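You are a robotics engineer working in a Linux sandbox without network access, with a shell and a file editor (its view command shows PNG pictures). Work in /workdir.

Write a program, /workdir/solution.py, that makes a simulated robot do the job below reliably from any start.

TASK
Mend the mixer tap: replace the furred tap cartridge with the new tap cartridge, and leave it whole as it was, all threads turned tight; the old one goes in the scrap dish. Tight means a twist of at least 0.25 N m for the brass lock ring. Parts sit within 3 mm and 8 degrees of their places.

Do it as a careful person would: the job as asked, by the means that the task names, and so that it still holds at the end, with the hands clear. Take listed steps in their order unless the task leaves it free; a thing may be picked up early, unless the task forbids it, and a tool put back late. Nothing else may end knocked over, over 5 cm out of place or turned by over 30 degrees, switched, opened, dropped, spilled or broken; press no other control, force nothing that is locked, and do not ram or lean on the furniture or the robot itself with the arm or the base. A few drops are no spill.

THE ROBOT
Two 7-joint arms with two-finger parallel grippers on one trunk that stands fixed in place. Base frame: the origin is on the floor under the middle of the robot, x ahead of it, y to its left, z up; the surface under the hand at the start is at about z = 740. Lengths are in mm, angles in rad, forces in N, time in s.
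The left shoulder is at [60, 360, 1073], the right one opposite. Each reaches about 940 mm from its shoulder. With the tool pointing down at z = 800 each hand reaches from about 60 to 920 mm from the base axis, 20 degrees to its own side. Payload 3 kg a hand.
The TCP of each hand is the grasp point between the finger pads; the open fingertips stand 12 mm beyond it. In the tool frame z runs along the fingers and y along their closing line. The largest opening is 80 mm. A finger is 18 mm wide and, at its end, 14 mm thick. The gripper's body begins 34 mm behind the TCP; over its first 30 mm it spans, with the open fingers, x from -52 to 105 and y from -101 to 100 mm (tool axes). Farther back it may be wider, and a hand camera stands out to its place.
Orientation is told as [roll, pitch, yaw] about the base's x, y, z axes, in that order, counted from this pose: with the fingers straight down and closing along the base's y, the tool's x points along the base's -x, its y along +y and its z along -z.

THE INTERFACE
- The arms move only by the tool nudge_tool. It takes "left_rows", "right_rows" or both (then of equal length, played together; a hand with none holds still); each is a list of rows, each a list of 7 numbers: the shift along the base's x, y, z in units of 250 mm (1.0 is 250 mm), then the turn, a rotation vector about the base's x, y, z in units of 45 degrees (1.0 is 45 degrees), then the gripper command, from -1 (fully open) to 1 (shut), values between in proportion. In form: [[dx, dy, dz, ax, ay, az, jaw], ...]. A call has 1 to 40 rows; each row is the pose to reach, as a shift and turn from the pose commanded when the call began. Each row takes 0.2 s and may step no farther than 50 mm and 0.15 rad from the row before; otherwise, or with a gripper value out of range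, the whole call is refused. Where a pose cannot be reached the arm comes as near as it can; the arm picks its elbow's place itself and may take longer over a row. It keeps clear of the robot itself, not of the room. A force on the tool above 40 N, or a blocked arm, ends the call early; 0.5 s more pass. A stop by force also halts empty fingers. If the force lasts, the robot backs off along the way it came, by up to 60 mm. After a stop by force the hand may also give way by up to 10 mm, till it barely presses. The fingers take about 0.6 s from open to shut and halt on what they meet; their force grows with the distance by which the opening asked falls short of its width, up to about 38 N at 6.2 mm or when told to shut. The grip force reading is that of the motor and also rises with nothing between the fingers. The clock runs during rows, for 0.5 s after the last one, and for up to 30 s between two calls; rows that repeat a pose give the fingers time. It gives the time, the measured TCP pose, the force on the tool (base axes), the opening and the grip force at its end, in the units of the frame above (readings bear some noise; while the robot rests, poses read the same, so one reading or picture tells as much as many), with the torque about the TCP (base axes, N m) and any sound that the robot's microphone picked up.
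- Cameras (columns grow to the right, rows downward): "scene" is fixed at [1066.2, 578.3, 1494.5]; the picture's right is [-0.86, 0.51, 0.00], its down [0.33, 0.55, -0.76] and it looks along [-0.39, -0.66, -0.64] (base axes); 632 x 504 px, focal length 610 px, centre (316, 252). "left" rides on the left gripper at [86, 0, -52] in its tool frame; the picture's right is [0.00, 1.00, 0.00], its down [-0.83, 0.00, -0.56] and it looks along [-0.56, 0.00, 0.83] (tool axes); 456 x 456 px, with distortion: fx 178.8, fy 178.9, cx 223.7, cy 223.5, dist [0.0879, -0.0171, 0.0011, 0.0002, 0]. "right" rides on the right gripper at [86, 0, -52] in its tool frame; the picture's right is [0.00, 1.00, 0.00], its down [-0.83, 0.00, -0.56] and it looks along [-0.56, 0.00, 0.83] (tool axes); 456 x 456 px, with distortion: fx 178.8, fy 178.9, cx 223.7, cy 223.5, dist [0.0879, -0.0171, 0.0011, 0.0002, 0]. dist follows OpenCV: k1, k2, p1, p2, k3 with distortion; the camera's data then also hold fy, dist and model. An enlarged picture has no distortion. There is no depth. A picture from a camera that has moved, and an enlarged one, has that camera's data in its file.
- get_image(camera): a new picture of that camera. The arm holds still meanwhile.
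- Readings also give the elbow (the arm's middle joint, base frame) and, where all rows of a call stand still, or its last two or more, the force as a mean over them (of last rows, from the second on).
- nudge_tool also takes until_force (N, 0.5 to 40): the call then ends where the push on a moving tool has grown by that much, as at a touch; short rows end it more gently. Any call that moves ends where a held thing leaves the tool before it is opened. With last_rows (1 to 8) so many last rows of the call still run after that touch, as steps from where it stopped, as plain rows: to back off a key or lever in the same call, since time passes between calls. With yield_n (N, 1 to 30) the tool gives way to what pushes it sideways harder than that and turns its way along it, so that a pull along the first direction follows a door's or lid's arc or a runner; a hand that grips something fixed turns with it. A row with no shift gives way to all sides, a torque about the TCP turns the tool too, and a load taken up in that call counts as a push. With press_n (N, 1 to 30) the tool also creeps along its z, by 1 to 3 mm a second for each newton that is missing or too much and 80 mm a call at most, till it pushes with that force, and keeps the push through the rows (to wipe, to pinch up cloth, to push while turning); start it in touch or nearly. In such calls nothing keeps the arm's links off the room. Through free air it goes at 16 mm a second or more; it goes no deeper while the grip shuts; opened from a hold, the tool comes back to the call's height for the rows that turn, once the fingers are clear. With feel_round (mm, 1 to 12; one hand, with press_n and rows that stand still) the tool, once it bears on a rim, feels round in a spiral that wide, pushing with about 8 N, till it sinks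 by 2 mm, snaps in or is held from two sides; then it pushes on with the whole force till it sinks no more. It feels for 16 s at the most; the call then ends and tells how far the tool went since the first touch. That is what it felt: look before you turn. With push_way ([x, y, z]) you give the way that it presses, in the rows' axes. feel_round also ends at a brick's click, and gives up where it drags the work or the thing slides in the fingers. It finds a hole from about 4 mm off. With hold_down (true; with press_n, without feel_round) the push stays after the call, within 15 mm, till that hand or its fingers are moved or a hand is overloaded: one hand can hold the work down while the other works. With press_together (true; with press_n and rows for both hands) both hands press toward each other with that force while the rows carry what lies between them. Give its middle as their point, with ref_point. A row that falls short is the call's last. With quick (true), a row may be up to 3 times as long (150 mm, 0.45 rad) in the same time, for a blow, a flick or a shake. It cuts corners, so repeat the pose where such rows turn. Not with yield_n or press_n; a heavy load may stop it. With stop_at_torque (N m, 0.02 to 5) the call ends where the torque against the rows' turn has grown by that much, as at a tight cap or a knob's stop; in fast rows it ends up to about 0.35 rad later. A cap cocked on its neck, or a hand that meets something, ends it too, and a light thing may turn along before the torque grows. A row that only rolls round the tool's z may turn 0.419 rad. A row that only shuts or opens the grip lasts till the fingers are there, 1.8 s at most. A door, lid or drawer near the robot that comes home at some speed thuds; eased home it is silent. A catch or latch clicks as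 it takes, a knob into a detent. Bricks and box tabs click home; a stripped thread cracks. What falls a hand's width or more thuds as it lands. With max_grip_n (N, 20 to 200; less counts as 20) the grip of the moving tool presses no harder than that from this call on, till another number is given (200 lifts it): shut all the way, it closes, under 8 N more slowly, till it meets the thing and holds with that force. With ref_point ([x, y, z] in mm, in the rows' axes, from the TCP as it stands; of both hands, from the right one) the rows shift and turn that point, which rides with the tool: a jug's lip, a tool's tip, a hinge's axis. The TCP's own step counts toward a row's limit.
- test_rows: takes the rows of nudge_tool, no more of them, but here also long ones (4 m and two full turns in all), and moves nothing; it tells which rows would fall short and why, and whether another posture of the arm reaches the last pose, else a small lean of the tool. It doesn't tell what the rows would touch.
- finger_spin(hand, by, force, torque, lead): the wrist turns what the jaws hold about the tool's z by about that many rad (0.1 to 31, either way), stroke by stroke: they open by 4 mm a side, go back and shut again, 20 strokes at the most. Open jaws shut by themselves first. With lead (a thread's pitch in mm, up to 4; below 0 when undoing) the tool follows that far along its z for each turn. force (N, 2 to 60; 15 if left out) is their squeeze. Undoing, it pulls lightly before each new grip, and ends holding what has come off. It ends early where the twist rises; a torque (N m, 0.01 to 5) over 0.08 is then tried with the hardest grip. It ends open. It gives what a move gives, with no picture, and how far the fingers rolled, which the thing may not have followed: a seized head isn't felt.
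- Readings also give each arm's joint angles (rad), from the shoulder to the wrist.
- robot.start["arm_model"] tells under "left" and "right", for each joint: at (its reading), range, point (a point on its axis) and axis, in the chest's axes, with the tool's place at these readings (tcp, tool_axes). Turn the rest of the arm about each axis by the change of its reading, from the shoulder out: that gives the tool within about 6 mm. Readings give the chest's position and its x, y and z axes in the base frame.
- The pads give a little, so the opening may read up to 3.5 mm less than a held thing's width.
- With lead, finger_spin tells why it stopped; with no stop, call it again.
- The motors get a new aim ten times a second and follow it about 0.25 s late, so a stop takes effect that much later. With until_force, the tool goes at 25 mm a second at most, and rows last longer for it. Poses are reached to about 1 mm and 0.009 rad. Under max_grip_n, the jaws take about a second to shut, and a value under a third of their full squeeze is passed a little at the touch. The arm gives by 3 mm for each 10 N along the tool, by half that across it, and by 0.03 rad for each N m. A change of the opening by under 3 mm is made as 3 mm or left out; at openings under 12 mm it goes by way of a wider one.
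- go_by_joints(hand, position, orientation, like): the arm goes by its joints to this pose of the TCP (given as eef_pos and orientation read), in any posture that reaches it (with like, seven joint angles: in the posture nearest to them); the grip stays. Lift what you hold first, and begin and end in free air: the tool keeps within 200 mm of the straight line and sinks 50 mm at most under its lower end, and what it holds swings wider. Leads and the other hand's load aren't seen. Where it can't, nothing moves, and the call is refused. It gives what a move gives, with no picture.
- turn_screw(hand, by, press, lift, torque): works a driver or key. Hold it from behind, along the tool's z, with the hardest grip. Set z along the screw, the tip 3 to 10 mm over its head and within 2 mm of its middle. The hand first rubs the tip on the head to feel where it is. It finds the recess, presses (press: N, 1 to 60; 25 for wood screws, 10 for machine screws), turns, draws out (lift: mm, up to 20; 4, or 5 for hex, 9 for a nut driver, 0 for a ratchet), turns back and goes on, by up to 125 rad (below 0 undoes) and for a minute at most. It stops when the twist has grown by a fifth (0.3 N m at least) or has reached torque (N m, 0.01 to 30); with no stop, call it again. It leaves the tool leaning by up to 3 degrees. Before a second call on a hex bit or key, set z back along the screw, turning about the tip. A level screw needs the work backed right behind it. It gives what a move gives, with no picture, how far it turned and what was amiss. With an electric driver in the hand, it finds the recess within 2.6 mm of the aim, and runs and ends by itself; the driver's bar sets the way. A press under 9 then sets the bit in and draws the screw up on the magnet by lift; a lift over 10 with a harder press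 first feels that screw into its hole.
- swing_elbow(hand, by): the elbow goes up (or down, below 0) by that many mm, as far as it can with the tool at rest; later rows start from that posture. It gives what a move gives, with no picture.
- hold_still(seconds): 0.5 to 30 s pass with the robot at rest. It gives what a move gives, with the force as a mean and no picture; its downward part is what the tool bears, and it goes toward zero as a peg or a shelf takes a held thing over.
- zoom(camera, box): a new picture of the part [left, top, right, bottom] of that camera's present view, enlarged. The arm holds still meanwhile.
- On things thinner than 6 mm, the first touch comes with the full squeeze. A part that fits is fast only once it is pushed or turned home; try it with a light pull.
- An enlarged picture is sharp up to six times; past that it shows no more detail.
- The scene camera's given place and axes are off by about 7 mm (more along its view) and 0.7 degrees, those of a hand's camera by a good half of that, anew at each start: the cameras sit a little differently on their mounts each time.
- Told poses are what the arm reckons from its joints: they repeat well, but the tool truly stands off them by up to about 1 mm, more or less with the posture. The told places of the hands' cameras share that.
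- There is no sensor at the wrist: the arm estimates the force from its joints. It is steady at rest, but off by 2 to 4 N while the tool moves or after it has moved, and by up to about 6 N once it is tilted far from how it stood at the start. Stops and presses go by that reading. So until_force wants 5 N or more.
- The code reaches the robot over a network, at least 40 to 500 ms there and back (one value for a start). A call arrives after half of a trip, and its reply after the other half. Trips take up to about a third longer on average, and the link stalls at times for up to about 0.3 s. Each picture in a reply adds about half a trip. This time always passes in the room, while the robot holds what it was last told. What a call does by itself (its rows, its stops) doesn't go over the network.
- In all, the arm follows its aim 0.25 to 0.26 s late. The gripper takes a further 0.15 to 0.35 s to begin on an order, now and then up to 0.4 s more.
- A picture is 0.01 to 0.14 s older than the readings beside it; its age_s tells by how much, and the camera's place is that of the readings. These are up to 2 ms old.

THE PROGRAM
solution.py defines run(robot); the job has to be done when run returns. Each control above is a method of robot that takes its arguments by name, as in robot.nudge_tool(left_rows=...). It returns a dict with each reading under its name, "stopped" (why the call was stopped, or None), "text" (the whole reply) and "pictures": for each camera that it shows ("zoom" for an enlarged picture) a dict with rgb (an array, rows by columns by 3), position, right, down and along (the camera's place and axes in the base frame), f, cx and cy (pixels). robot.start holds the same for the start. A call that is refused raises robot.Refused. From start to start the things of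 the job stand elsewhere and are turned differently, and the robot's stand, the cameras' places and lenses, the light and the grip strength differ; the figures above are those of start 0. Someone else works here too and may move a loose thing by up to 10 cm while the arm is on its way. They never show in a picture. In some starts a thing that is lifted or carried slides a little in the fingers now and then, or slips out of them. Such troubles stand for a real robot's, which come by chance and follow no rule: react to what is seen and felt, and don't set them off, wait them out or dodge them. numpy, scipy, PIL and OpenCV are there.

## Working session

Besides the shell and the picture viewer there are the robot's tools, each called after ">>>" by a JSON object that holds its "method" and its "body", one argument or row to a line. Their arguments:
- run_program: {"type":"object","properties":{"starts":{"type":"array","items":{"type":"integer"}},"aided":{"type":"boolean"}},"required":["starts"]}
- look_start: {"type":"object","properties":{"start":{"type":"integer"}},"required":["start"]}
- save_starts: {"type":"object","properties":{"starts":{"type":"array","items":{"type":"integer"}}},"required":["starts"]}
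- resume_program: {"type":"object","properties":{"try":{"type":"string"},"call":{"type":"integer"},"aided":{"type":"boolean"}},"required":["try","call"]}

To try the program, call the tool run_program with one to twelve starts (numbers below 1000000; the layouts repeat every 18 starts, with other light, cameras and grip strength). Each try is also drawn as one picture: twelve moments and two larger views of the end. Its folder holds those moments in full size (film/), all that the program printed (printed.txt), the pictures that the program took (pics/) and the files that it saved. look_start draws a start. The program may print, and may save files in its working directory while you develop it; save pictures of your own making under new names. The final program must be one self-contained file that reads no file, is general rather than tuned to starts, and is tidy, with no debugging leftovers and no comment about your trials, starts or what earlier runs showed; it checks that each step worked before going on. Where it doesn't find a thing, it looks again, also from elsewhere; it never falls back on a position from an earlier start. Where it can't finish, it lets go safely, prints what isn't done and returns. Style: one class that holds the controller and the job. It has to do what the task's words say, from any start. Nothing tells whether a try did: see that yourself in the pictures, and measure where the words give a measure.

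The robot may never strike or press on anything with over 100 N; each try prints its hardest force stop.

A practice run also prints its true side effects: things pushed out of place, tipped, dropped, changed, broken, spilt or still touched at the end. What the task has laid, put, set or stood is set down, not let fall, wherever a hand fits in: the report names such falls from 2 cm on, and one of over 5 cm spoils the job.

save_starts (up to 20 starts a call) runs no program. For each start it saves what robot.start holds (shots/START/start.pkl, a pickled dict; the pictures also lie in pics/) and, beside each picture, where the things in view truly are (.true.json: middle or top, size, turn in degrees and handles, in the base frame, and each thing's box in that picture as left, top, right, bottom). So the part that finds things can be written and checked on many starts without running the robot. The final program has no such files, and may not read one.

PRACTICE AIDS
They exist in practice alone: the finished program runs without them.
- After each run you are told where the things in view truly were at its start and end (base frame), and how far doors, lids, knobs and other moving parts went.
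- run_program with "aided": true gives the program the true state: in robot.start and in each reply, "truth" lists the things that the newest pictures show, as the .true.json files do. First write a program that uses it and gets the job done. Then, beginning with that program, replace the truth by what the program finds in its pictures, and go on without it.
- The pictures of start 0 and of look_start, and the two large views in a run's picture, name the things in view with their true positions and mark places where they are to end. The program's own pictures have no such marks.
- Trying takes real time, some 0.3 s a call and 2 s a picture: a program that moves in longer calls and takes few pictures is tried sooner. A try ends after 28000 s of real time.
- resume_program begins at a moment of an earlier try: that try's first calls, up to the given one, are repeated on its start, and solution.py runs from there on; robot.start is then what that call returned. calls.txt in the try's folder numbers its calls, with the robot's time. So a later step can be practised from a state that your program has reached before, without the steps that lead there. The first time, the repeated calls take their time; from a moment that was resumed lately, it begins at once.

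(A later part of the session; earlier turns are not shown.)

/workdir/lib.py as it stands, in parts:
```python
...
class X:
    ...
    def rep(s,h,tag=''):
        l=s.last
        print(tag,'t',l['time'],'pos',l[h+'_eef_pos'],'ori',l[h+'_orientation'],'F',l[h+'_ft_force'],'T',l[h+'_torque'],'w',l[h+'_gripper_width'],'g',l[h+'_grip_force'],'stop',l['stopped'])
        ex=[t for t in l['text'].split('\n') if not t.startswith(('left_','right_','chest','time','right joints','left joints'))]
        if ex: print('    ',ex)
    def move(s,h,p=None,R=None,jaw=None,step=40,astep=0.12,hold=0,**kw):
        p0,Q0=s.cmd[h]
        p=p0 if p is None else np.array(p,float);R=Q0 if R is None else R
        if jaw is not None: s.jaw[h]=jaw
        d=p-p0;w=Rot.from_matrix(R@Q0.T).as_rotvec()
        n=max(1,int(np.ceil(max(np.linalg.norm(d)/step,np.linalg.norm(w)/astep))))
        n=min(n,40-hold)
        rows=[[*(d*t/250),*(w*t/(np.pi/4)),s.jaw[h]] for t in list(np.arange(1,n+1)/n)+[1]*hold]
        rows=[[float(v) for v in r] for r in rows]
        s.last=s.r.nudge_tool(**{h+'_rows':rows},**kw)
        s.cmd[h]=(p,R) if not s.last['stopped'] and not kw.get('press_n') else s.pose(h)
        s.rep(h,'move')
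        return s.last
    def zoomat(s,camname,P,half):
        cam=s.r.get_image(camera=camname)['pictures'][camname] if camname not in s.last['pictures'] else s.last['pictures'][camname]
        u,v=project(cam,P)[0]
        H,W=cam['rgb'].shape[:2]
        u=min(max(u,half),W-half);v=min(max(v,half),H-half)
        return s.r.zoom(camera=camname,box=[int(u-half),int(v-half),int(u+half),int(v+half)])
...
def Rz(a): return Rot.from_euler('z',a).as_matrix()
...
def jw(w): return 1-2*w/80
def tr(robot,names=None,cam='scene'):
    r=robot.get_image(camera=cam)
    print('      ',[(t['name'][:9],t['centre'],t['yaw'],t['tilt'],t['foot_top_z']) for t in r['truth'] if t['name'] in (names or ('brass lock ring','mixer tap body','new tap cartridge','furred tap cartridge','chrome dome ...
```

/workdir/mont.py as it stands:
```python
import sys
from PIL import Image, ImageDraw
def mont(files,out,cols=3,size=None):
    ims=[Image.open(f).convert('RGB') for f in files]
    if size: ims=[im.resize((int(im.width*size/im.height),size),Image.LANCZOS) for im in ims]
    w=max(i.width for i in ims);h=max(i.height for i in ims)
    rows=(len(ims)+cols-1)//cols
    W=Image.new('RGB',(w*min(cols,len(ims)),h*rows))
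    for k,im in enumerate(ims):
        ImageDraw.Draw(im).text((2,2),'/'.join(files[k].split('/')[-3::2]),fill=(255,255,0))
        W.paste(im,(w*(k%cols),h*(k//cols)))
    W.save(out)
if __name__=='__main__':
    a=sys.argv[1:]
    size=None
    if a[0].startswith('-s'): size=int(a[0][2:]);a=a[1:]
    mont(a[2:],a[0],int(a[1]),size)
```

View /workdir/tmp/a.png

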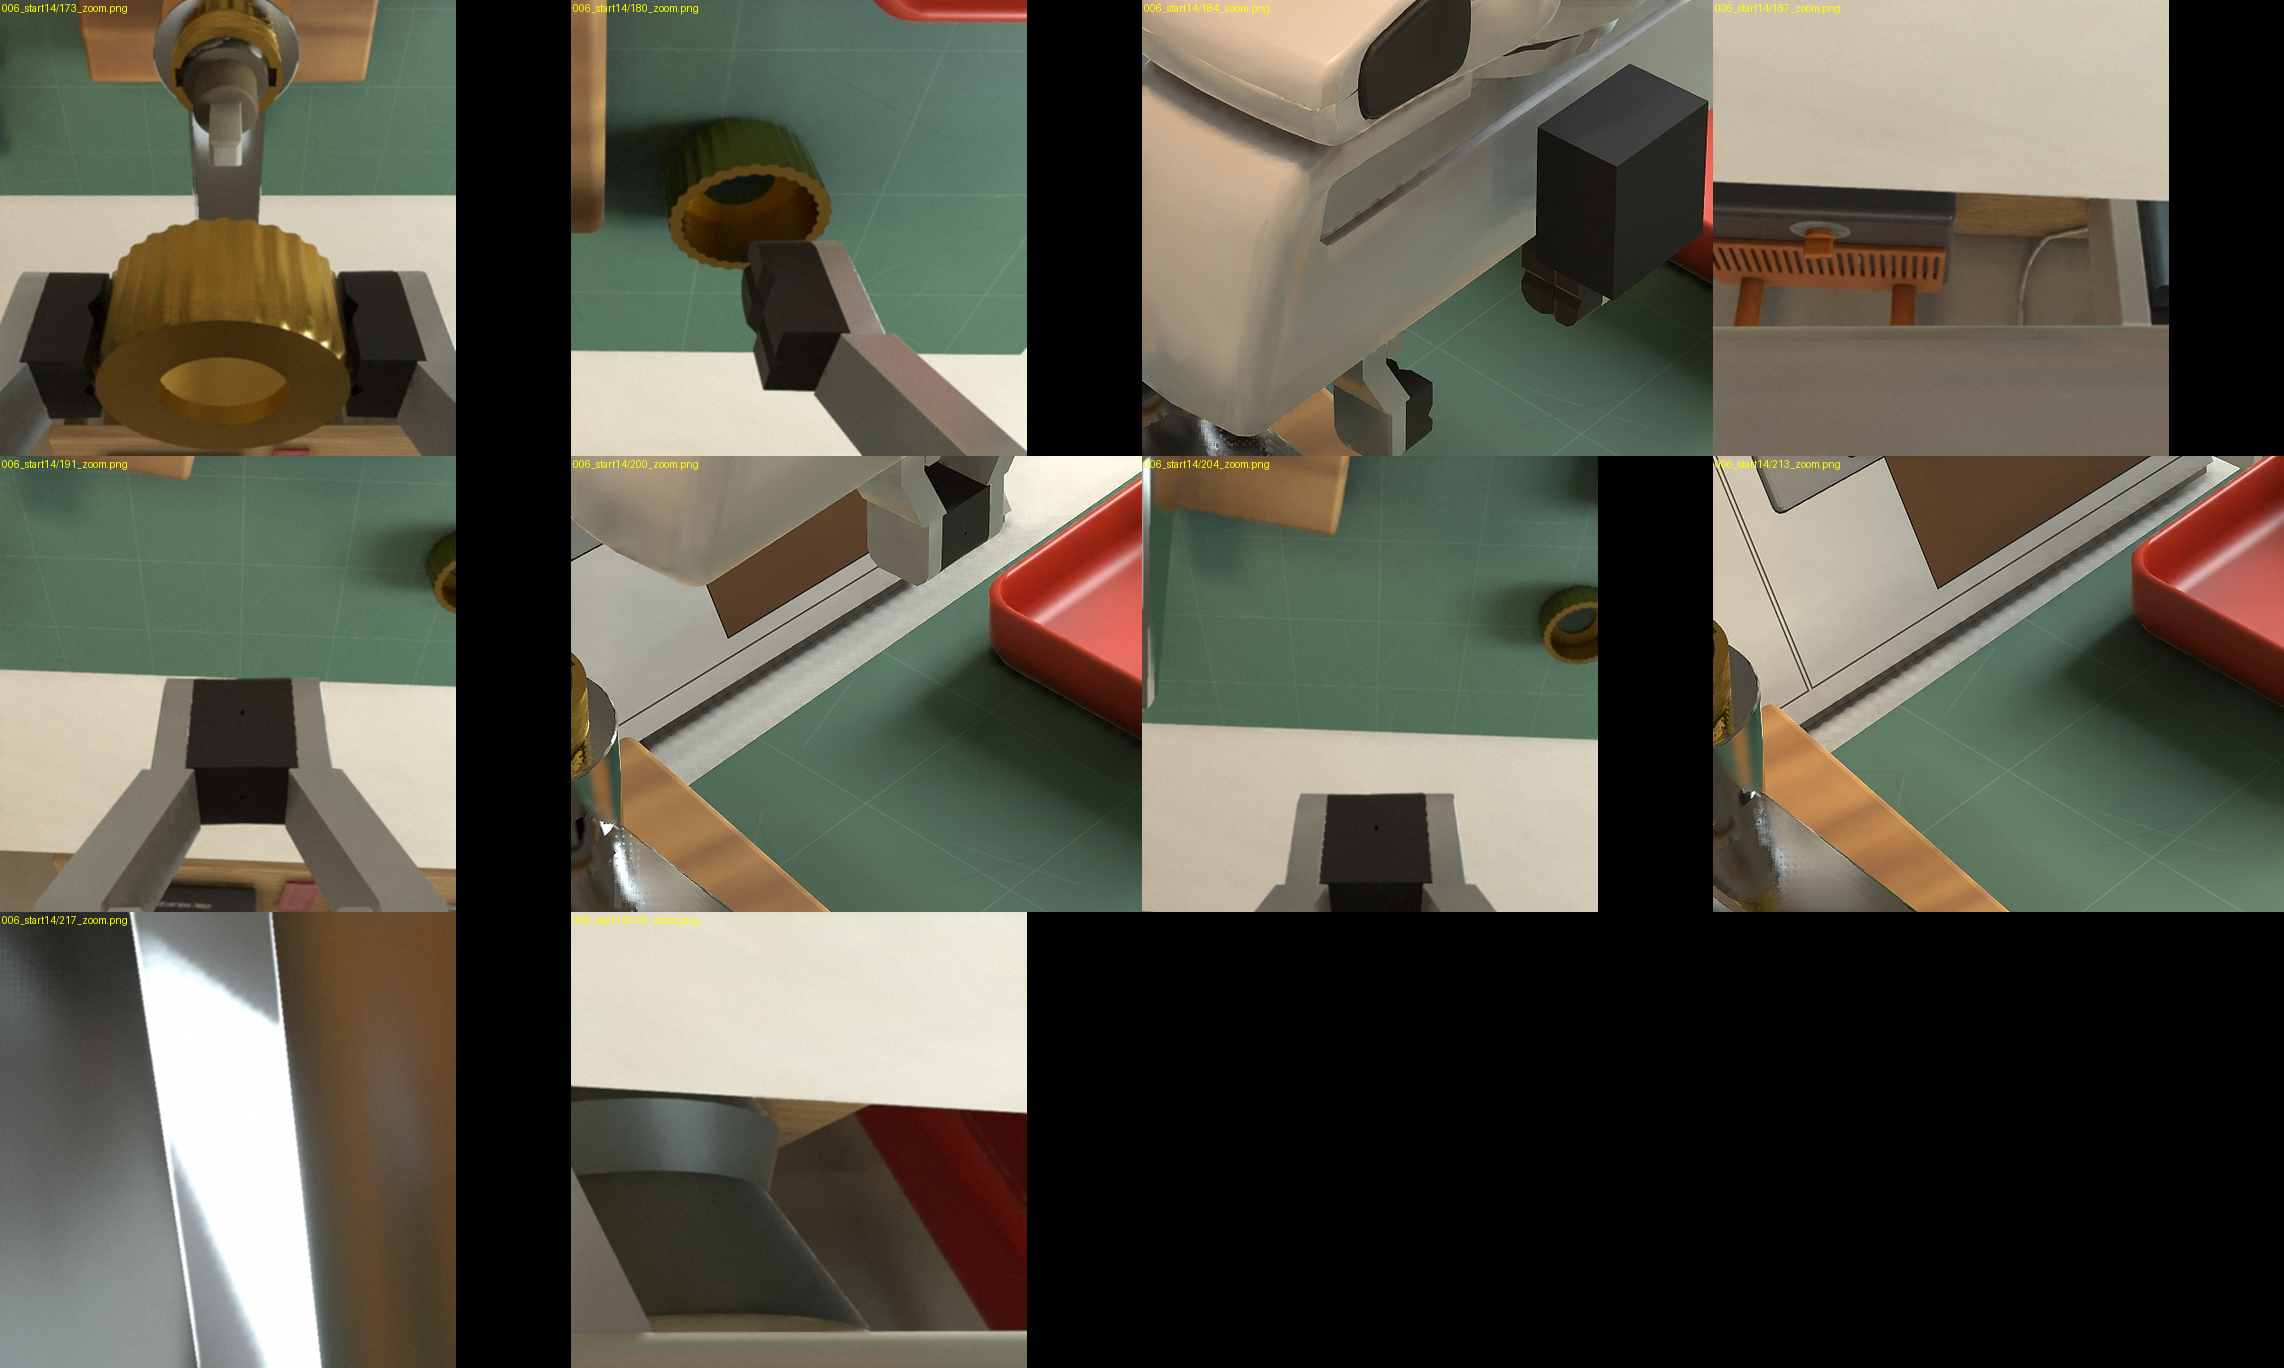

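>>> {"method": "save_starts", "body": {
  "starts": [18,19,20,21,22,23,24,25,26,27,28,29,30,31,32,33,34,35,52,70]
}}

```text
shots/18: start.pkl, pics/000_scene.true.json, pics/000_right.true.json, pics/000_left.true.json
shots/19: start.pkl, pics/000_scene.true.json, pics/000_right.true.json, pics/000_left.true.json
shots/20: start.pkl, pics/000_scene.true.json, pics/000_right.true.json, pics/000_left.true.json
shots/21: start.pkl, pics/000_scene.true.json, pics/000_right.true.json, pics/000_left.true.json
shots/22: start.pkl, pics/000_scene.true.json, pics/000_right.true.json, pics/000_left.true.json
shots/23: start.pkl, pics/000_scene.true.json, pics/000_right.true.json, pics/000_left.true.json
shots/24: start.pkl, pics/000_scene.true.json, pics/000_right.true.json, pics/000_left.true.json
shots/25: start.pkl, pics/000_scene.true.json, pics/000_right.true.json, pics/000_left.true.json
shots/26: start.pkl, pics/000_scene.true.json, pics/000_right.true.json, pics/000_left.true.json
shots/27: start.pkl, pics/000_scene.true.json, pics/000_right.true.json, pics/000_left.true.json
shots/28: start.pkl, pics/000_scene.true.json, pics/000_right.true.json, pics/000_left.true.json
shots/29: start.pkl, pics/000_scene.true.json, pics/000_right.true.json, pics/000_left.true.json
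shots/30: start.pkl, pics/000_scene.true.json, pics/000_right.true.json, pics/000_left.true.json
shots/31: start.pkl, pics/000_scene.true.json, pics/000_right.true.json, pics/000_left.true.json
shots/32: start.pkl, pics/000_scene.true.json, pics/000_right.true.json, pics/000_left.true.json
shots/33: start.pkl, pics/000_scene.true.json, pics/000_right.true.json, pics/000_left.true.json
shots/34: start.pkl, pics/000_scene.true.json, pics/000_right.true.json, pics/000_left.true.json
shots/35: start.pkl, pics/000_scene.true.json, pics/000_right.true.json, pics/000_left.true.json
shots/52: start.pkl, pics/000_scene.true.json, pics/000_right.true.json, pics/000_left.true.json
shots/70: start.pkl, pics/000_scene.true.json, pics/000_right.true.json, pics/000_left.true.json
```

```bash
cd /workdir; python3 -c "
import json,pickle
for i in list(range(18,36))+[52,70]:
    d=pickle.load(open(f'shots/{i}/start.pkl','rb'))
    T={}
    for c in ['scene','left','right']:
        for t in json.load(open(f'shots/{i}/pics/000_{c}.true.json'))['things']: T[t['name']]=t
    print(i,i%18, d['left_eef_pos'],d['right_eef_pos'],d['pictures']['scene']['position'],[(T[n]['centre'],T[n]['yaw']) for n in ('new tap cartridge','chrome dome','mixer tap leaflet') if n in T])
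"
python3 -c "
from PIL import Image
a=Image.open('shots/14/pics/000_scene.png').crop((0,100,420,480)).resize((1260,1140),Image.LANCZOS);a.save('tmp/a.png')"
```

```text
18 0 [534.2, 320.3, 1171.1] [565.8, -259.7, 1150.5] [1038.2 -490.6 1623.3] [([690.0, -108.0, 783.0], 8.0), ([774.0, 40.0, 877.0], 90.0), ([548.0, 66.0, 873.0], 87.0)]
19 1 [613.0, 321.2, 1142.1] [484.3, -199.9, 1077.8] [1086.4    5.2 1739.6] [([688.0, -104.0, 783.0], 159.0), ([774.0, 40.0, 877.0], 90.0), ([539.0, 77.0, 873.0], 87.0)]
20 2 [586.1, 357.3, 1136.3] [665.7, -182.4, 1081.8] [ 974.5  550.6 1547.9] [([629.0, -156.0, 783.0], -60.0), ([624.0, 40.0, 877.0], 90.0), ([390.0, 24.0, 873.0], 88.0)]
21 3 [581.7, 173.5, 1149.6] [460.5, -287.0, 1124.9] [ 995.4  -43.1 1748.8] [([722.0, -263.0, 783.0], -133.0), ([724.0, -60.0, 877.0], 90.0), ([502.0, -57.0, 873.0], 90.0)]
22 4 [499.3, 201.6, 1173.0] [591.2, -200.9, 1167.0] [ 981.5   61.5 1738.2] [([675.0, -164.0, 783.0], 1.0), ([724.0, 40.0, 877.0], 90.0), ([494.0, 40.0, 873.0], 90.0)]
23 5 [572.1, 332.0, 1121.6] [586.5, -131.0, 1130.7] [1085.5 -732.2 1638.9] [([618.0, -42.0, 783.0], 134.0), ([674.0, 90.0, 877.0], 90.0), ([446.0, 98.0, 873.0], 88.0)]
24 6 [518.8, 262.1, 1126.3] [592.3, -226.3, 1104.6] [1111.6 -503.1 1523.7] [([748.0, -164.0, 783.0], 36.0), ([774.0, 40.0, 877.0], 90.0), ([548.0, 63.0, 873.0], 91.0)]
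25 7 [612.6, 294.3, 1163.5] [557.6, -144.6, 1072.4] [1062.9   89.  1695.5] [([648.0, -97.0, 783.0], -43.0), ([724.0, 90.0, 877.0], 90.0), ([491.0, 84.0, 873.0], 87.0)]
26 8 [520.9, 139.3, 1076.6] [519.7, -310.4, 1175.7] [1033.9  -64.4 1727.5] [([708.0, -177.0, 783.0], -102.0), ([624.0, -60.0, 877.0], 90.0), ([402.0, -99.0, 873.0], 89.0)]
27 9 [450.0, 277.4, 1142.1] [625.5, -239.2, 1088.2] [1362.3  856.8 1558.6] [([749.0, -71.0, 783.0], -58.0), ([724.0, 40.0, 877.0], 90.0), ([501.0, 34.0, 873.0], 91.0)]
28 10 [510.2, 116.7, 1135.6] [531.5, -280.6, 1125.0] [1151.8  373.2 1481.4] [([715.0, -218.0, 783.0], -38.0), ([724.0, -60.0, 877.0], 90.0), ([494.0, -42.0, 873.0], 90.0)]
29 11 [472.3, 229.6, 1080.3] [587.3, -121.8, 1109.8] [1099.2 -628.7 1730.4] [([688.0, -101.0, 783.0], 18.0), ([674.0, 90.0, 877.0], 90.0), ([456.0, 86.0, 873.0], 90.0)]
30 12 [660.0, 226.3, 1137.8] [442.7, -282.8, 1173.2] [1225.6 -608.7 1422.9] [([683.0, -282.0, 783.0], -44.0), ([774.0, -60.0, 877.0], 90.0), ([554.0, -25.0, 873.0], 90.0)]
31 13 [520.4, 207.5, 1118.4] [469.5, -248.4, 1096.1] [ 939.6  -27.7 1726.5] [([575.0, -132.0, 783.0], -152.0), ([674.0, -10.0, 877.0], 90.0), ([440.0, 12.0, 873.0], 91.0)]
32 14 [593.1, 144.9, 1074.2] [487.0, -299.6, 1120.5] [1103.3 -563.4 1501.3] [([653.0, -169.0, 783.0], -85.0), ([724.0, -60.0, 877.0], 90.0), ([492.0, -85.0, 873.0], 87.0)]
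33 15 [548.9, 177.9, 1141.3] [616.1, -212.7, 1135.8] [ 903.7  -40.2 1723. ] [([524.0, -205.0, 783.0], 44.0), ([624.0, -10.0, 877.0], 90.0), ([394.0, -10.0, 873.0], 90.0)]
34 16 [618.0, 325.9, 1107.8] [516.0, -197.1, 1168.3] [1063.   486.6 1577.6] [([608.0, -194.0, 752.0], 166.0), ([674.0, 90.0, 877.0], 90.0), ([442.0, 52.0, 873.0], 87.0)]
35 17 [607.8, 339.5, 1074.4] [633.3, -207.7, 1102.7] [1042.   665.4 1462.4] [([787.0, -139.0, 783.0], 71.0), ([774.0, 40.0, 877.0], 90.0), ([539.0, 25.0, 873.0], 92.0)]
52 16 [566.5, 314.4, 1131.6] [601.3, -225.4, 1180.3] [1167.8  476.5 1497.1] [([608.0, -194.0, 752.0], 166.0), ([674.0, 90.0, 877.0], 90.0), ([442.0, 52.0, 873.0], 87.0)]
70 16 [442.9, 271.3, 1141.3] [628.4, -183.8, 1179.9] [1332.4  798.7 1585.1] [([608.0, -194.0, 752.0], 166.0), ([674.0, 90.0, 877.0], 90.0), ([442.0, 52.0, 873.0], 87.0)]
```

```bash
cd /workdir; cat > t1.py <<'EOF'
from lib import *
import pickle
from PIL import Image
def truth(i):
    T={}
    for c in ['scene','left','right']:
        for t in json.load(open(f'shots/{i}/pics/000_{c}.true.json'))['things']: T[t['name']]=t
    return T
def hit(cam,uv,z):
    d=np.asarray(cam['along'])+np.asarray(cam['right'])*(uv[0]-cam['cx'])/cam['f']+np.asarray(cam['down'])*(uv[1]-cam['cy'])/cam['f']
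    p=np.asarray(cam['position']);return p+d*(z-p[2])/d[2]
if __name__=='__main__':
    for i,pts in ((14,[((7,221),1005),((280,125),1005),((113,443),740),((343,297),740),((42,372),740)]),(3,[((191,54),1005),((492,76),1005),((200,255),740),((462,273),740)]),(10,[((379,144),1005),((548,218),1005),((471,377),740),((551,343),740)])):
        cam=pickle.load(open(f'shots/{i}/start.pkl','rb'))['pictures']['scene']
        print(i,truth(i)['mixer tap leaflet'])
        for uv,z in pts: print(hit(cam,uv,z).round())
EOF
python3 t1.py
```

```text
14 {'name': 'mixer tap leaflet', 'centre': [492.0, -85.0, 873.0], 'size': [420.0, 193.0, 265.0], 'yaw': 87.0, 'tilt': 0, 'foot_top_z': [740.0, 1005.0], 'box': [134, 47, 462, 168]}
[ 414. -266. 1005.]
[ 435.  174. 1005.]
[ 562. -265.  740.]
[572. 174. 740.]
[ 372. -256.  740.]
3 {'name': 'mixer tap leaflet', 'centre': [502.0, -57.0, 873.0], 'size': [420.0, 193.0, 265.0], 'yaw': 90.0, 'tilt': 0, 'foot_top_z': [740.0, 1005.0], 'box': [267, 7, 463, 157]}
[ 441. -275. 1005.]
[ 451.  134. 1005.]
[ 615. -277.  740.]
[617. 139. 740.]
10 {'name': 'mixer tap leaflet', 'centre': [494.0, -42.0, 873.0], 'size': [420.0, 193.0, 265.0], 'yaw': 90.0, 'tilt': 0, 'foot_top_z': [740.0, 1005.0], 'box': [239, 96, 461, 200]}
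[ 395. -291. 1005.]
[ 388.  150. 1005.]
[541. 160. 740.]
[344. 176. 740.]
```

```bash
cd /workdir; cat > arm.py <<'EOF'
import numpy as np, pickle
from scipy.spatial.transform import Rotation as Rot
R0=np.diag([-1.,1.,-1.])
class Arm:
    def __init__(s,start,h):
        m=start['arm_model'][h];c=np.array(start['chest position']);A=np.array(start['chest axes'])
        s.at=np.array(m['at']);s.rng=np.array(m['range']);s.pt=np.array(m['point'])@A+c;s.ax=np.array(m['axis'])@A
        s.tcp=np.array(m['tcp'])@A+c;s.R=(np.array(m['tool_axes'])@A).T@R0
    def fk(s,q):
        R=np.eye(3);t=np.zeros(3);P=[];W=[]
        for i in range(7):
            p=R@s.pt[i]+t;w=R@s.ax[i];P.append(p);W.append(w)
            Q=Rot.from_rotvec(w/np.linalg.norm(w)*(q[i]-s.at[i])).as_matrix()
            R=Q@R;t=Q@(t-p)+p
        return R@s.tcp+t,R@s.R,np.array(P),np.array(W)
    def ik(s,q,p,R,n=60):
        q=np.array(q,float)
        for k in range(n):
            t,Q,P,W=s.fk(q)
            e=np.r_[(p-t)/300,Rot.from_matrix(R@Q.T).as_rotvec()]
            if np.linalg.norm(e)<1e-4: break
            J=np.vstack([np.cross(W,t-P).T/300,W.T])
            e=e*min(1,0.15/np.linalg.norm(e))
            q=np.clip(q+J.T@np.linalg.solve(J@J.T+1e-3*np.eye(6),e),s.rng[:,0],s.rng[:,1])
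        return q,np.linalg.norm(s.fk(q)[0]-p)
if __name__=='__main__':
    st=pickle.load(open('shots/14/start.pkl','rb'))
    a=Arm(st,'right')
    np.set_printoptions(precision=3,suppress=True)
    print(a.fk([0.332, 0.78, 0.122, 1.415, -0.106, 0.953, 0.483])[:2])
    print(a.ik(a.at,np.array([723.6,-60.6,876.5]),np.eye(3)))
    print(a.ik(a.at,np.array([784,-210,764]),np.eye(3)),[0.143, 1.019, 0.084, 1.292, -0.098])
    edge=np.array([[437-11,-295,1005],[437+11,125,1005]]);E=np.linspace(*edge,200)
    for p in ([784,-210,764],[723,-210,764],[706,32,840],[706,32,823],[707,31,813],[773,5,811],[724,-60,876]):
        q,e=a.ik(a.at,np.array(p,float),np.eye(3));t,Q,P,W=a.fk(q)
        S=np.linspace(P[3],P[4],100);d=np.linalg.norm(S[:,None]-E[None],axis=2)
        print(p,q,e,P[3].round(),P[4].round(),d.min().round(),np.unravel_index(d.argmin(),d.shape))
EOF
python3 arm.py; grep -c . runs/006*/calls.txt; sed -n 137,146p runs/006*/calls.txt
```

```text
(array([723.666, -59.875, 877.47 ]), array([[ 1.   ,  0.003, -0.   ],
       [-0.003,  1.   ,  0.001],
       [ 0.   , -0.001,  1.   ]]))
(array([ 0.315,  0.782,  0.143,  1.417, -0.124,  0.951,  0.489]), np.float64(0.011103107910275646))
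(array([ 0.162,  1.019,  0.058,  1.292, -0.067,  0.832,  0.237]), np.float64(0.00028973414589045313)) [0.143, 1.019, 0.084, 1.292, -0.098]
[784, -210, 764] [ 0.162  1.019  0.058  1.292 -0.067  0.832  0.237] 0.00028973414589045313 [ 367. -305. 1169.] [ 698. -231.  971.] 110.0 (np.int64(35), np.int64(9))
[723, -210, 764] [ 0.167  0.841  0.061  1.638 -0.074  0.665  0.266] 0.0002962455812488856 [ 345. -307. 1222.] [ 638. -233.  971.] 111.0 (np.int64(53), np.int64(15))
[706, 32, 840] [ 0.43   0.945  0.17   1.227 -0.166  0.983  0.622] 0.001072889466462021 [ 330. -221. 1192.] [ 634.  -19. 1047.] 124.0 (np.int64(52), np.int64(87))
[706, 32, 823] [ 0.433  0.974  0.165  1.22  -0.167  0.961  0.622] 0.009211506434436582 [ 333. -219. 1183.] [ 634.  -19. 1030.] 113.0 (np.int64(51), np.int64(86))
[707, 31, 813] [ 0.434  0.993  0.162  1.212 -0.167  0.949  0.62 ] 0.02088895969000662 [ 335. -218. 1177.] [ 635.  -20. 1020.] 106.0 (np.int64(50), np.int64(85))
[773, 5, 811] [ 0.419  1.278  0.135  0.682 -0.139  1.187  0.511] 0.020425974146529 [ 353. -217. 1086.] [ 696.  -38. 1018.] 64.0 (np.int64(27), np.int64(60))
[724, -60, 876] [ 0.316  0.785  0.143  1.413 -0.124  0.952  0.489] 0.012097065897657293 [ 324. -262. 1239.] [ 646. -101. 1083.] 163.0 (np.int64(56), np.int64(61))
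185
137 186.3 s nudge_tool
138 188.2 s nudge_tool
139 190.2 s nudge_tool
140 190.5 s get_image
141 190.9 s zoom
142 192.6 s nudge_tool
143 194.6 s nudge_tool
144 195.8 s nudge_tool
145 197.6 s nudge_tool
146 198.0 s get_image
```

View /workdir/runs/006_start14/film.png

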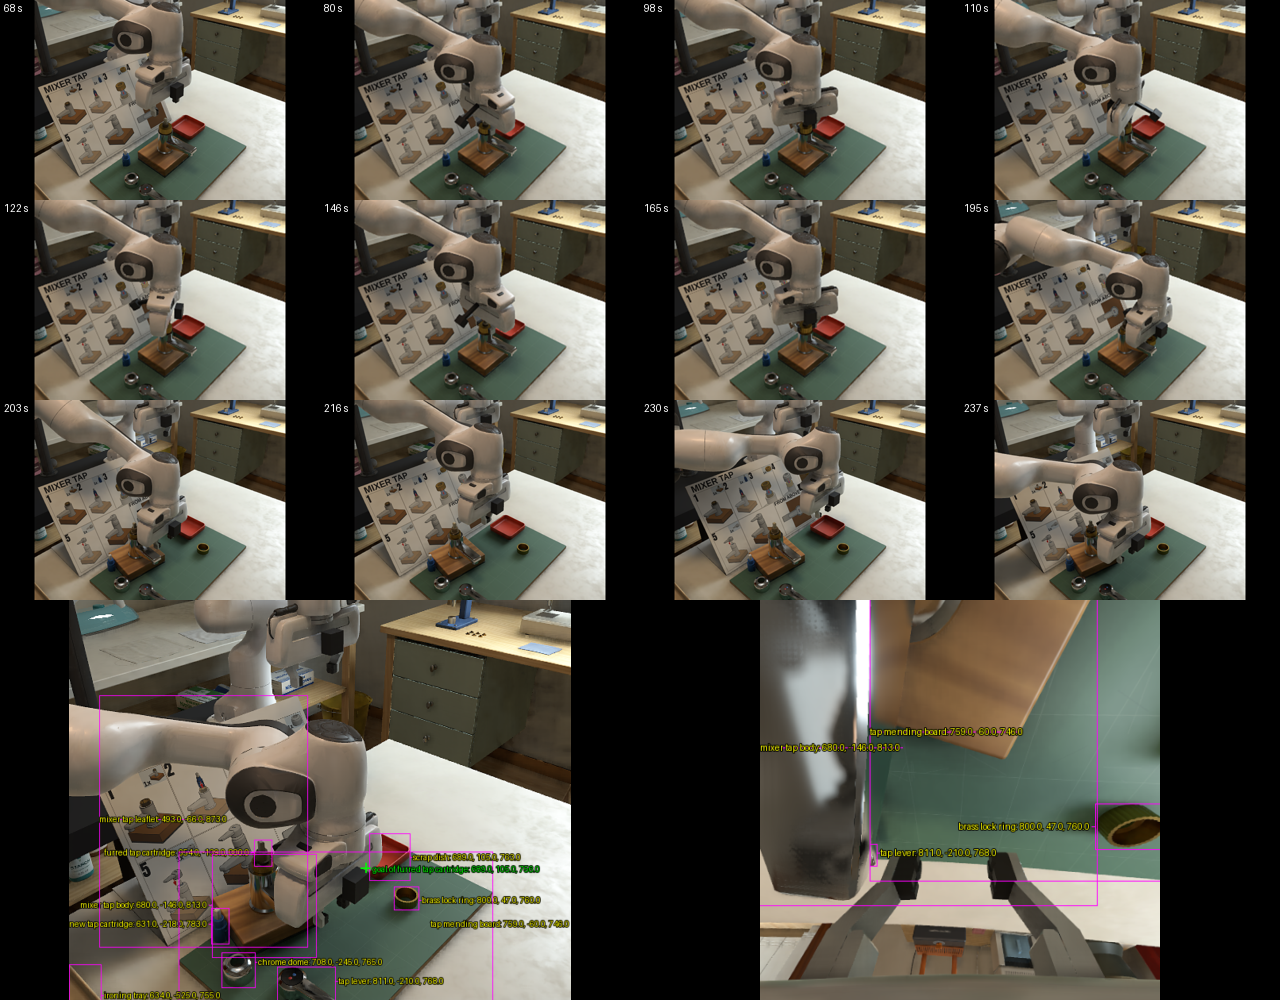

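```bash
cd /workdir; python3 - <<'EOF'
s=open('lib.py').read()
s=s.replace("""        s.rep(h,'move')
""","""        s.rep(h,'move')
        if 'out of reach' in s.last['text'] or 'passed its limit' in s.last['text'] or 'blocked' in s.last['text']: raise RuntimeError('abort')
""").replace("'stop',l['stopped'])","'el',l[h+'_elbow'][2],(l['stopped'] or '')[:0])")
s=s.replace("if ex: print('    ',ex)","if ex: print('    ',[e[:150] for e in ex])")
open('lib.py','w').write(s)
EOF
cat > e5.py <<'EOF'
def run(robot):
    x=X(robot)
    D=np.array([724,-60,877.])
    h='right'
    x.cmd[h]=(np.array([724,-60,883.]),Rz(-1.5)); x.jaw[h]=jw(56)
    def see(z=880):
        x.zoomat('scene',[D[0],D[1],z],42); tr(robot)
    x.move('left',[480,450,1120])
    x.move(h,[724,-60,880],Rz(0),astep=0.4)
    x.move(h,jaw=1)
    x.move(h,[724,-60,960],step=15)
    x.move(h,[760,-268,960],Rz(1.57))
    x.move(h,[760,-268,790])
    x.move(h,[760,-268,755],until_force=6)
    x.move(h,jaw=jw(56))
    x.move(h,[760,-268,960])
    x.move(h,[D[0],D[1],930],Rz(0))
    see()
    x.zoomat('right',[D[0],D[1],885],50)
    x.move(h,[D[0],D[1],893],step=15,jaw=jw(40))
    x.move(h,jaw=1)
    x.zoomat('right',[D[0],D[1],885],80)
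    for k in range(6):
        x.move(h,[D[0],D[1],895+2*k],hold=1)
    see()
    x.move(h,[D[0],D[1],940],step=15)
    x.zoomat('right',[D[0],D[1],920],80)
    x.move(h,[D[0],D[1],970],step=15)
    x.move(h,[689,105,970])
    x.move(h,[689,105,830])
    x.move(h,[689,105,780],until_force=6)
    x.move(h,jaw=jw(40))
    x.move(h,[689,105,970])
    see(870)
    x.move(h,[D[0]+50,D[1],930])
    x.zoomat('right',[D[0],D[1],875],38)
    x.move(h,[D[0],D[1],920])
    x.zoomat('right',[D[0],D[1],875],38)
    x.move(h,[D[0],D[1],920],Rz(1.57),astep=0.4)
    x.zoomat('right',[D[0],D[1],875],38)
    x.move(h,[D[0],D[1],920],Rz(3.1),astep=0.4)
    x.zoomat('right',[D[0],D[1],875],38)
    x.move(h,[D[0],D[1],950],Rz(0))
EOF
cat lib.py e5.py > solution.py
```

```text
(no output)
```

>>> {"method": "resume_program", "body": {
  "try": "005_start14",
  "call": 136,
  "aided": true
}}

```text
start 14: the program ran to its end; ended at 254 s after 53 calls; force stops 0; side effects: none; picture: runs/008_start14/film.png
truly, at the start (base frame, mm): new tap cartridge middle [653.0, -169.0, 783.0], turned -85.0 degrees; chrome dome middle [724.0, -60.0, 877.0], turned 90.0 degrees; tap lever middle [751.0, -60.0, 910.0], turned 90.0 degrees; mixer scrap top [689.0, 105.0, 756.0], turned 90.0 degrees; mixer tap leaflet middle [492.0, -85.0, 873.0], turned 87.0 degrees; scrap dish middle [689.0, 105.0, 763.0], turned 90.0 degrees; mixer tap body middle [751.0, -60.0, 813.0], turned 90.0 degrees; tap mending board middle [759.0, -60.0, 746.0], turned 90.0 degrees
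truly, at the end (base frame, mm): new tap cartridge middle [653.0, -169.0, 783.0], turned -85.0 degrees; brass lock ring middle [760.0, -268.0, 760.0], turned 172.0 degrees; chrome dome middle [724.0, -210.0, 765.0], turned 90.0 degrees; tap lever middle [811.0, -210.0, 768.0], turned 90.0 degrees; furred tap cartridge middle [689.0, 105.0, 787.0], turned 90.0 degrees; mixer scrap top [689.0, 105.0, 756.0], turned 90.0 degrees; mixer tap body middle [752.0, -60.0, 813.0], turned 90.0 degrees; tap mending board middle [759.0, -60.0, 746.0], turned 90.0 degrees; scrap dish middle [689.0, 105.0, 763.0], turned 90.0 degrees; mixer tap leaflet middle [492.0, -85.0, 873.0], turned 87.0 degrees
[('new tap c', [653.0, -169.0, 783.0], -85.0, 0, [752.0, 814.0]), ('brass loc', [760.0, -268.0, 760.0], 172.0, 0, [752.0, 769.0]), ('chrome do', [724.0, -210.0, 765.0], 90.0, 0, [752.0, 779.0]), ('tap lever', [811.0, -210.0, 768.0], 90.0, 0, [752.0, 784.0]), ('furred ta', [724.0, -60.0, 886.0], 90.0, 0, [855.0, 917.0]), ('mixer tap', [752.0, -60.0, 813.0], 90.0, 0, [752.0, 875.0])]
move t 224.2 pos [724.3, -59.9, 937.9] ori [0.0, 0.0, -0.004] F [-0.3, 0.8, -0.7] T [-0.05, -0.19, 0.16] w 16.5 g 35.3 el 1261.9 
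move t 227.1 pos [723.8, -60.0, 969.1] ori [0.0, 0.0, -0.004] F [-0.2, -0.1, -2.3] T [-0.22, 0.03, 0.06] w 16.5 g 34.6 el 1271.0 
move t 228.9 pos [689.1, 104.4, 969.5] ori [-0.002, -0.002, -0.004] F [-0.6, 1.1, -1.6] T [-0.31, -0.11, 0.15] w 16.5 g 35.4 el 1197.1 
move t 230.6 pos [689.5, 105.1, 829.7] ori [0.0, 0.0, -0.002] F [-1.6, 1.7, -2.1] T [-0.13, -0.21, 0.14] w 16.5 g 35.5 el 1148.1 
move t 233.0 pos [689.0, 104.5, 800.0] ori [0.0, 0.0, -0.002] F [-2.1, 1.0, 0.7] T [-0.18, -0.32, 0.33] w 16.5 g 35.2 el 1131.0 
     ["stopped in row 2 (right hand): the force on the tool changed by as much as was asked; the commanded pose now lies on the row's line, as far along as t"]
move t 234.4 pos [689.0, 104.5, 800.0] ori [0.0, 0.0, -0.002] F [-1.9, 1.0, 0.2] T [-0.19, -0.33, 0.32] w 40.3 g 0.1 el 1131.0 
move t 236.2 pos [688.8, 105.4, 969.7] ori [0.0, 0.0, -0.004] F [-0.4, 1.2, -2.6] T [-0.27, -0.07, 0.05] w 40.3 g 0.1 el 1197.0 
       [('new tap c', [653.0, -169.0, 783.0], -85.0, 0, [752.0, 814.0]), ('brass loc', [760.0, -268.0, 760.0], 172.0, 0, [752.0, 769.0]), ('chrome do', [724.0, -210.0, 765.0], 90.0, 0, [752.0, 779.0]), ('tap lever', [811.0, -210.0, 768.0], 90.0, 0, [752.0, 784.0]), ('furred ta', [689.0, 105.0, 787.0], 90.0, 0, [756.0, 818.0]), ('mixer tap', [752.0, -60.0, 813.0], 90.0, 0, [752.0, 875.0])]
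move t 239.3 pos [773.8, -59.1, 930.5] ori [0.002, 0.002, -0.002] F [0.6, 1.5, -0.6] T [-0.37, -0.02, 0.06] w 40.3 g 0.1 el 1202.1 
move t 241.6 pos [723.9, -59.6, 919.6] ori [0.0, 0.0, -0.004] F [0.0, 0.5, -2.1] T [0.05, 0.17, 0.24] w 40.3 g 0.0 el 1255.8 
move t 244.1 pos [724.0, -59.7, 920.0] ori [0.003, 0.002, 1.58] F [-0.8, 0.6, -1.7] T [-0.14, -0.19, 0.1] w 40.3 g 0.1 el 1249.9 
move t 246.7 pos [724.3, -59.9, 920.1] ori [-0.002, 0.002, 3.108] F [-0.7, 0.7, -1.1] T [-0.22, -0.06, 0.31] w 40.3 g 0.0 el 1240.0 
move t 253.6 pos [724.2, -59.6, 949.9] ori [0.004, 0.006, -0.003] F [-0.9, 0.0, -0.9] T [0.07, -0.2, 0.2] w 40.3 g 0.0 el 1265.0
```

```bash
cd /workdir; R=runs/007*; head -28 $R/printed.txt | cut -c1-150; python3 mont.py -s456 tmp/a.png 4 $R/pics/*zoom.png
```

```text
head: cannot open 'runs/007*/printed.txt' for reading: No such file or directory
Traceback (most recent call last):
  File "/workdir/mont.py", line 17, in <module>
    mont(a[2:],a[0],int(a[1]),size)
    ~~~~^^^^^^^^^^^^^^^^^^^^^^^^^^^
  File "/workdir/mont.py", line 4, in mont
    ims=[Image.open(f).convert('RGB') for f in files]
         ~~~~~~~~~~^^^
FileNotFoundError: [Errno 2] No such file or directory: 'runs/007*/pics/*zoom.png'
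```

View /workdir/tmp/a.png

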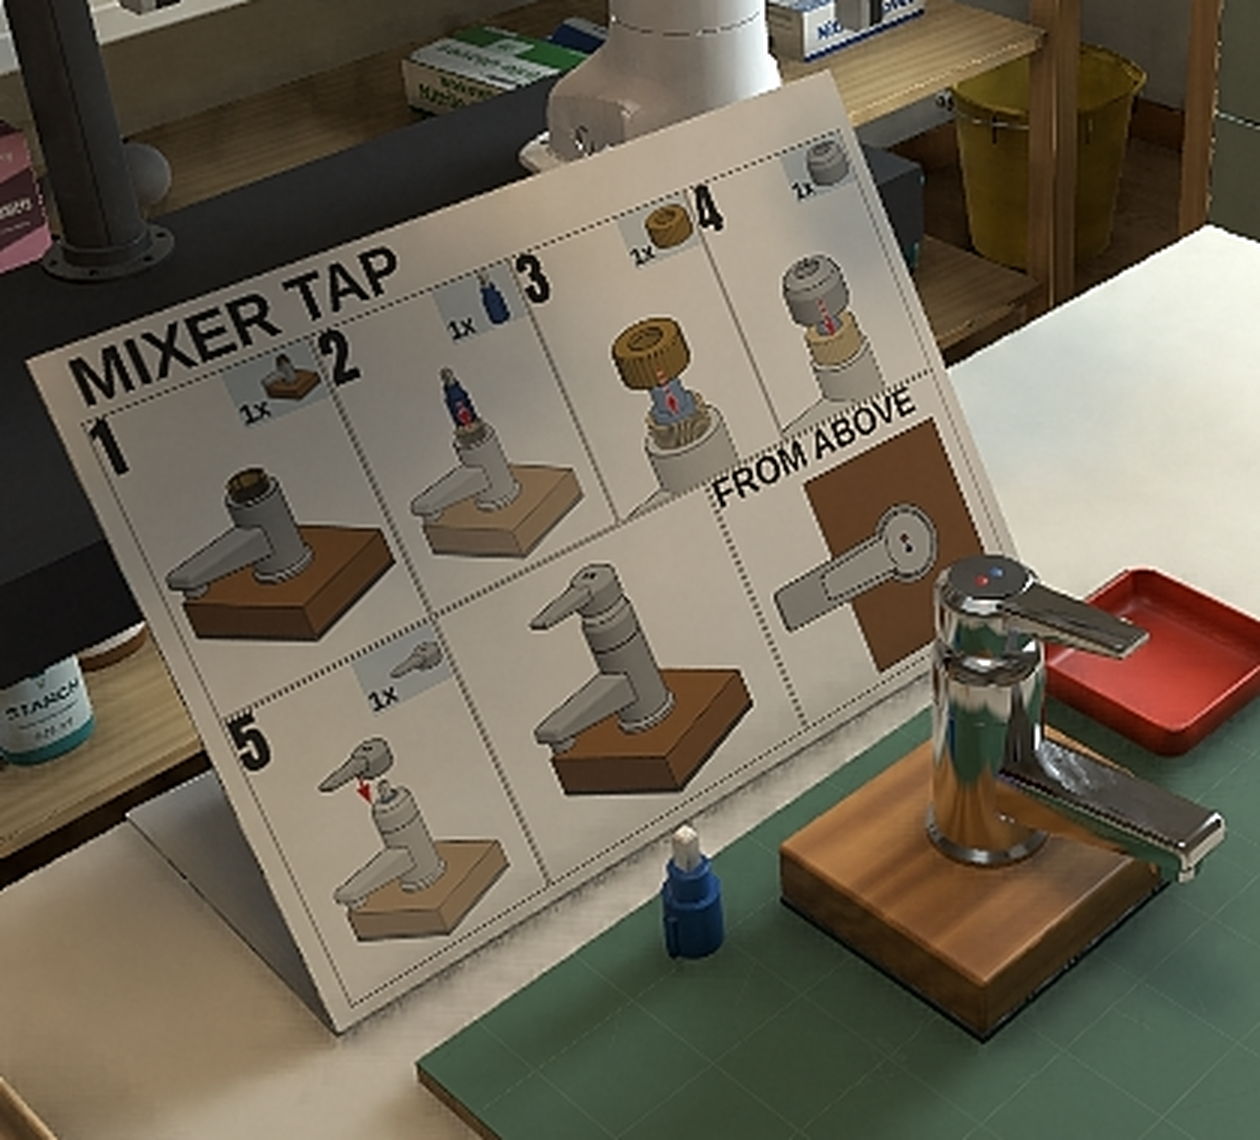

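```bash
cd /workdir; R=runs/008*; sed -n 13,26p $R/printed.txt | cut -c1-150;  python3 mont.py -s456 tmp/a.png 4 $R/pics/*zoom.png; tail -1 $R/calls.txt
```

```text
move t 211.0 pos [723.9, -59.6, 893.1] ori [0.0, 0.0, -0.004] F [-2.0, 1.3, -0.8] T [-0.17, -0.24, 0.34] w 39.6 g 0.0 el 1246.0 
move t 212.4 pos [723.8, -60.0, 893.1] ori [-0.002, 0.0, -0.004] F [-2.0, 0.3, -0.6] T [-0.15, -0.26, 0.3] w 16.8 g 35.1 el 1247.0 
move t 214.6 pos [723.8, -59.9, 893.1] ori [-0.002, 0.0, -0.004] F [-1.0, 1.3, -5.4] T [-0.15, -0.27, 0.31] w 16.8 g 34.7 el 1247.0 
move t 215.8 pos [723.8, -60.0, 893.1] ori [-0.002, 0.002, -0.004] F [-1.1, 1.7, -11.0] T [-0.13, -0.29, 0.31] w 16.8 g 35.5 el 1247.1 
move t 217.0 pos [723.8, -60.0, 893.1] ori [0.0, 0.002, -0.004] F [-1.5, 1.8, -16.9] T [-0.11, -0.28, 0.31] w 16.8 g 35.0 el 1247.1 
move t 218.3 pos [724.0, -59.9, 894.9] ori [0.0, 0.002, -0.004] F [-2.6, 1.5, -17.8] T [-0.17, -0.31, 0.29] w 16.8 g 35.0 el 1248.2 
move t 219.5 pos [723.8, -60.2, 897.7] ori [0.0, 0.002, -0.004] F [-2.7, 1.4, -17.4] T [-0.2, -0.31, 0.25] w 16.8 g 34.6 el 1249.0 
move t 220.7 pos [724.0, -59.9, 899.2] ori [0.0, 0.002, -0.004] F [-2.6, 1.3, -18.1] T [-0.2, -0.3, 0.25] w 16.8 g 34.5 el 1249.0 
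       [('new tap c', [653.0, -169.0, 783.0], -85.0, 0, [752.0, 814.0]), ('brass loc', [760.0, -268.0, 760.0], 172.0, 0, [752.0, 769.0]), ('chrome do'
move t 224.2 pos [724.3, -59.9, 937.9] ori [0.0, 0.0, -0.004] F [-0.3, 0.8, -0.7] T [-0.05, -0.19, 0.16] w 16.5 g 35.3 el 1261.9 
move t 227.1 pos [723.8, -60.0, 969.1] ori [0.0, 0.0, -0.004] F [-0.2, -0.1, -2.3] T [-0.22, 0.03, 0.06] w 16.5 g 34.6 el 1271.0 
move t 228.9 pos [689.1, 104.4, 969.5] ori [-0.002, -0.002, -0.004] F [-0.6, 1.1, -1.6] T [-0.31, -0.11, 0.15] w 16.5 g 35.4 el 1197.1 
move t 230.6 pos [689.5, 105.1, 829.7] ori [0.0, 0.0, -0.002] F [-1.6, 1.7, -2.1] T [-0.13, -0.21, 0.14] w 16.5 g 35.5 el 1148.1 
move t 233.0 pos [689.0, 104.5, 800.0] ori [0.0, 0.0, -0.002] F [-2.1, 1.0, 0.7] T [-0.18, -0.32, 0.33] w 16.5 g 35.2 el 1131.0 
189 253.6 s nudge_tool
```

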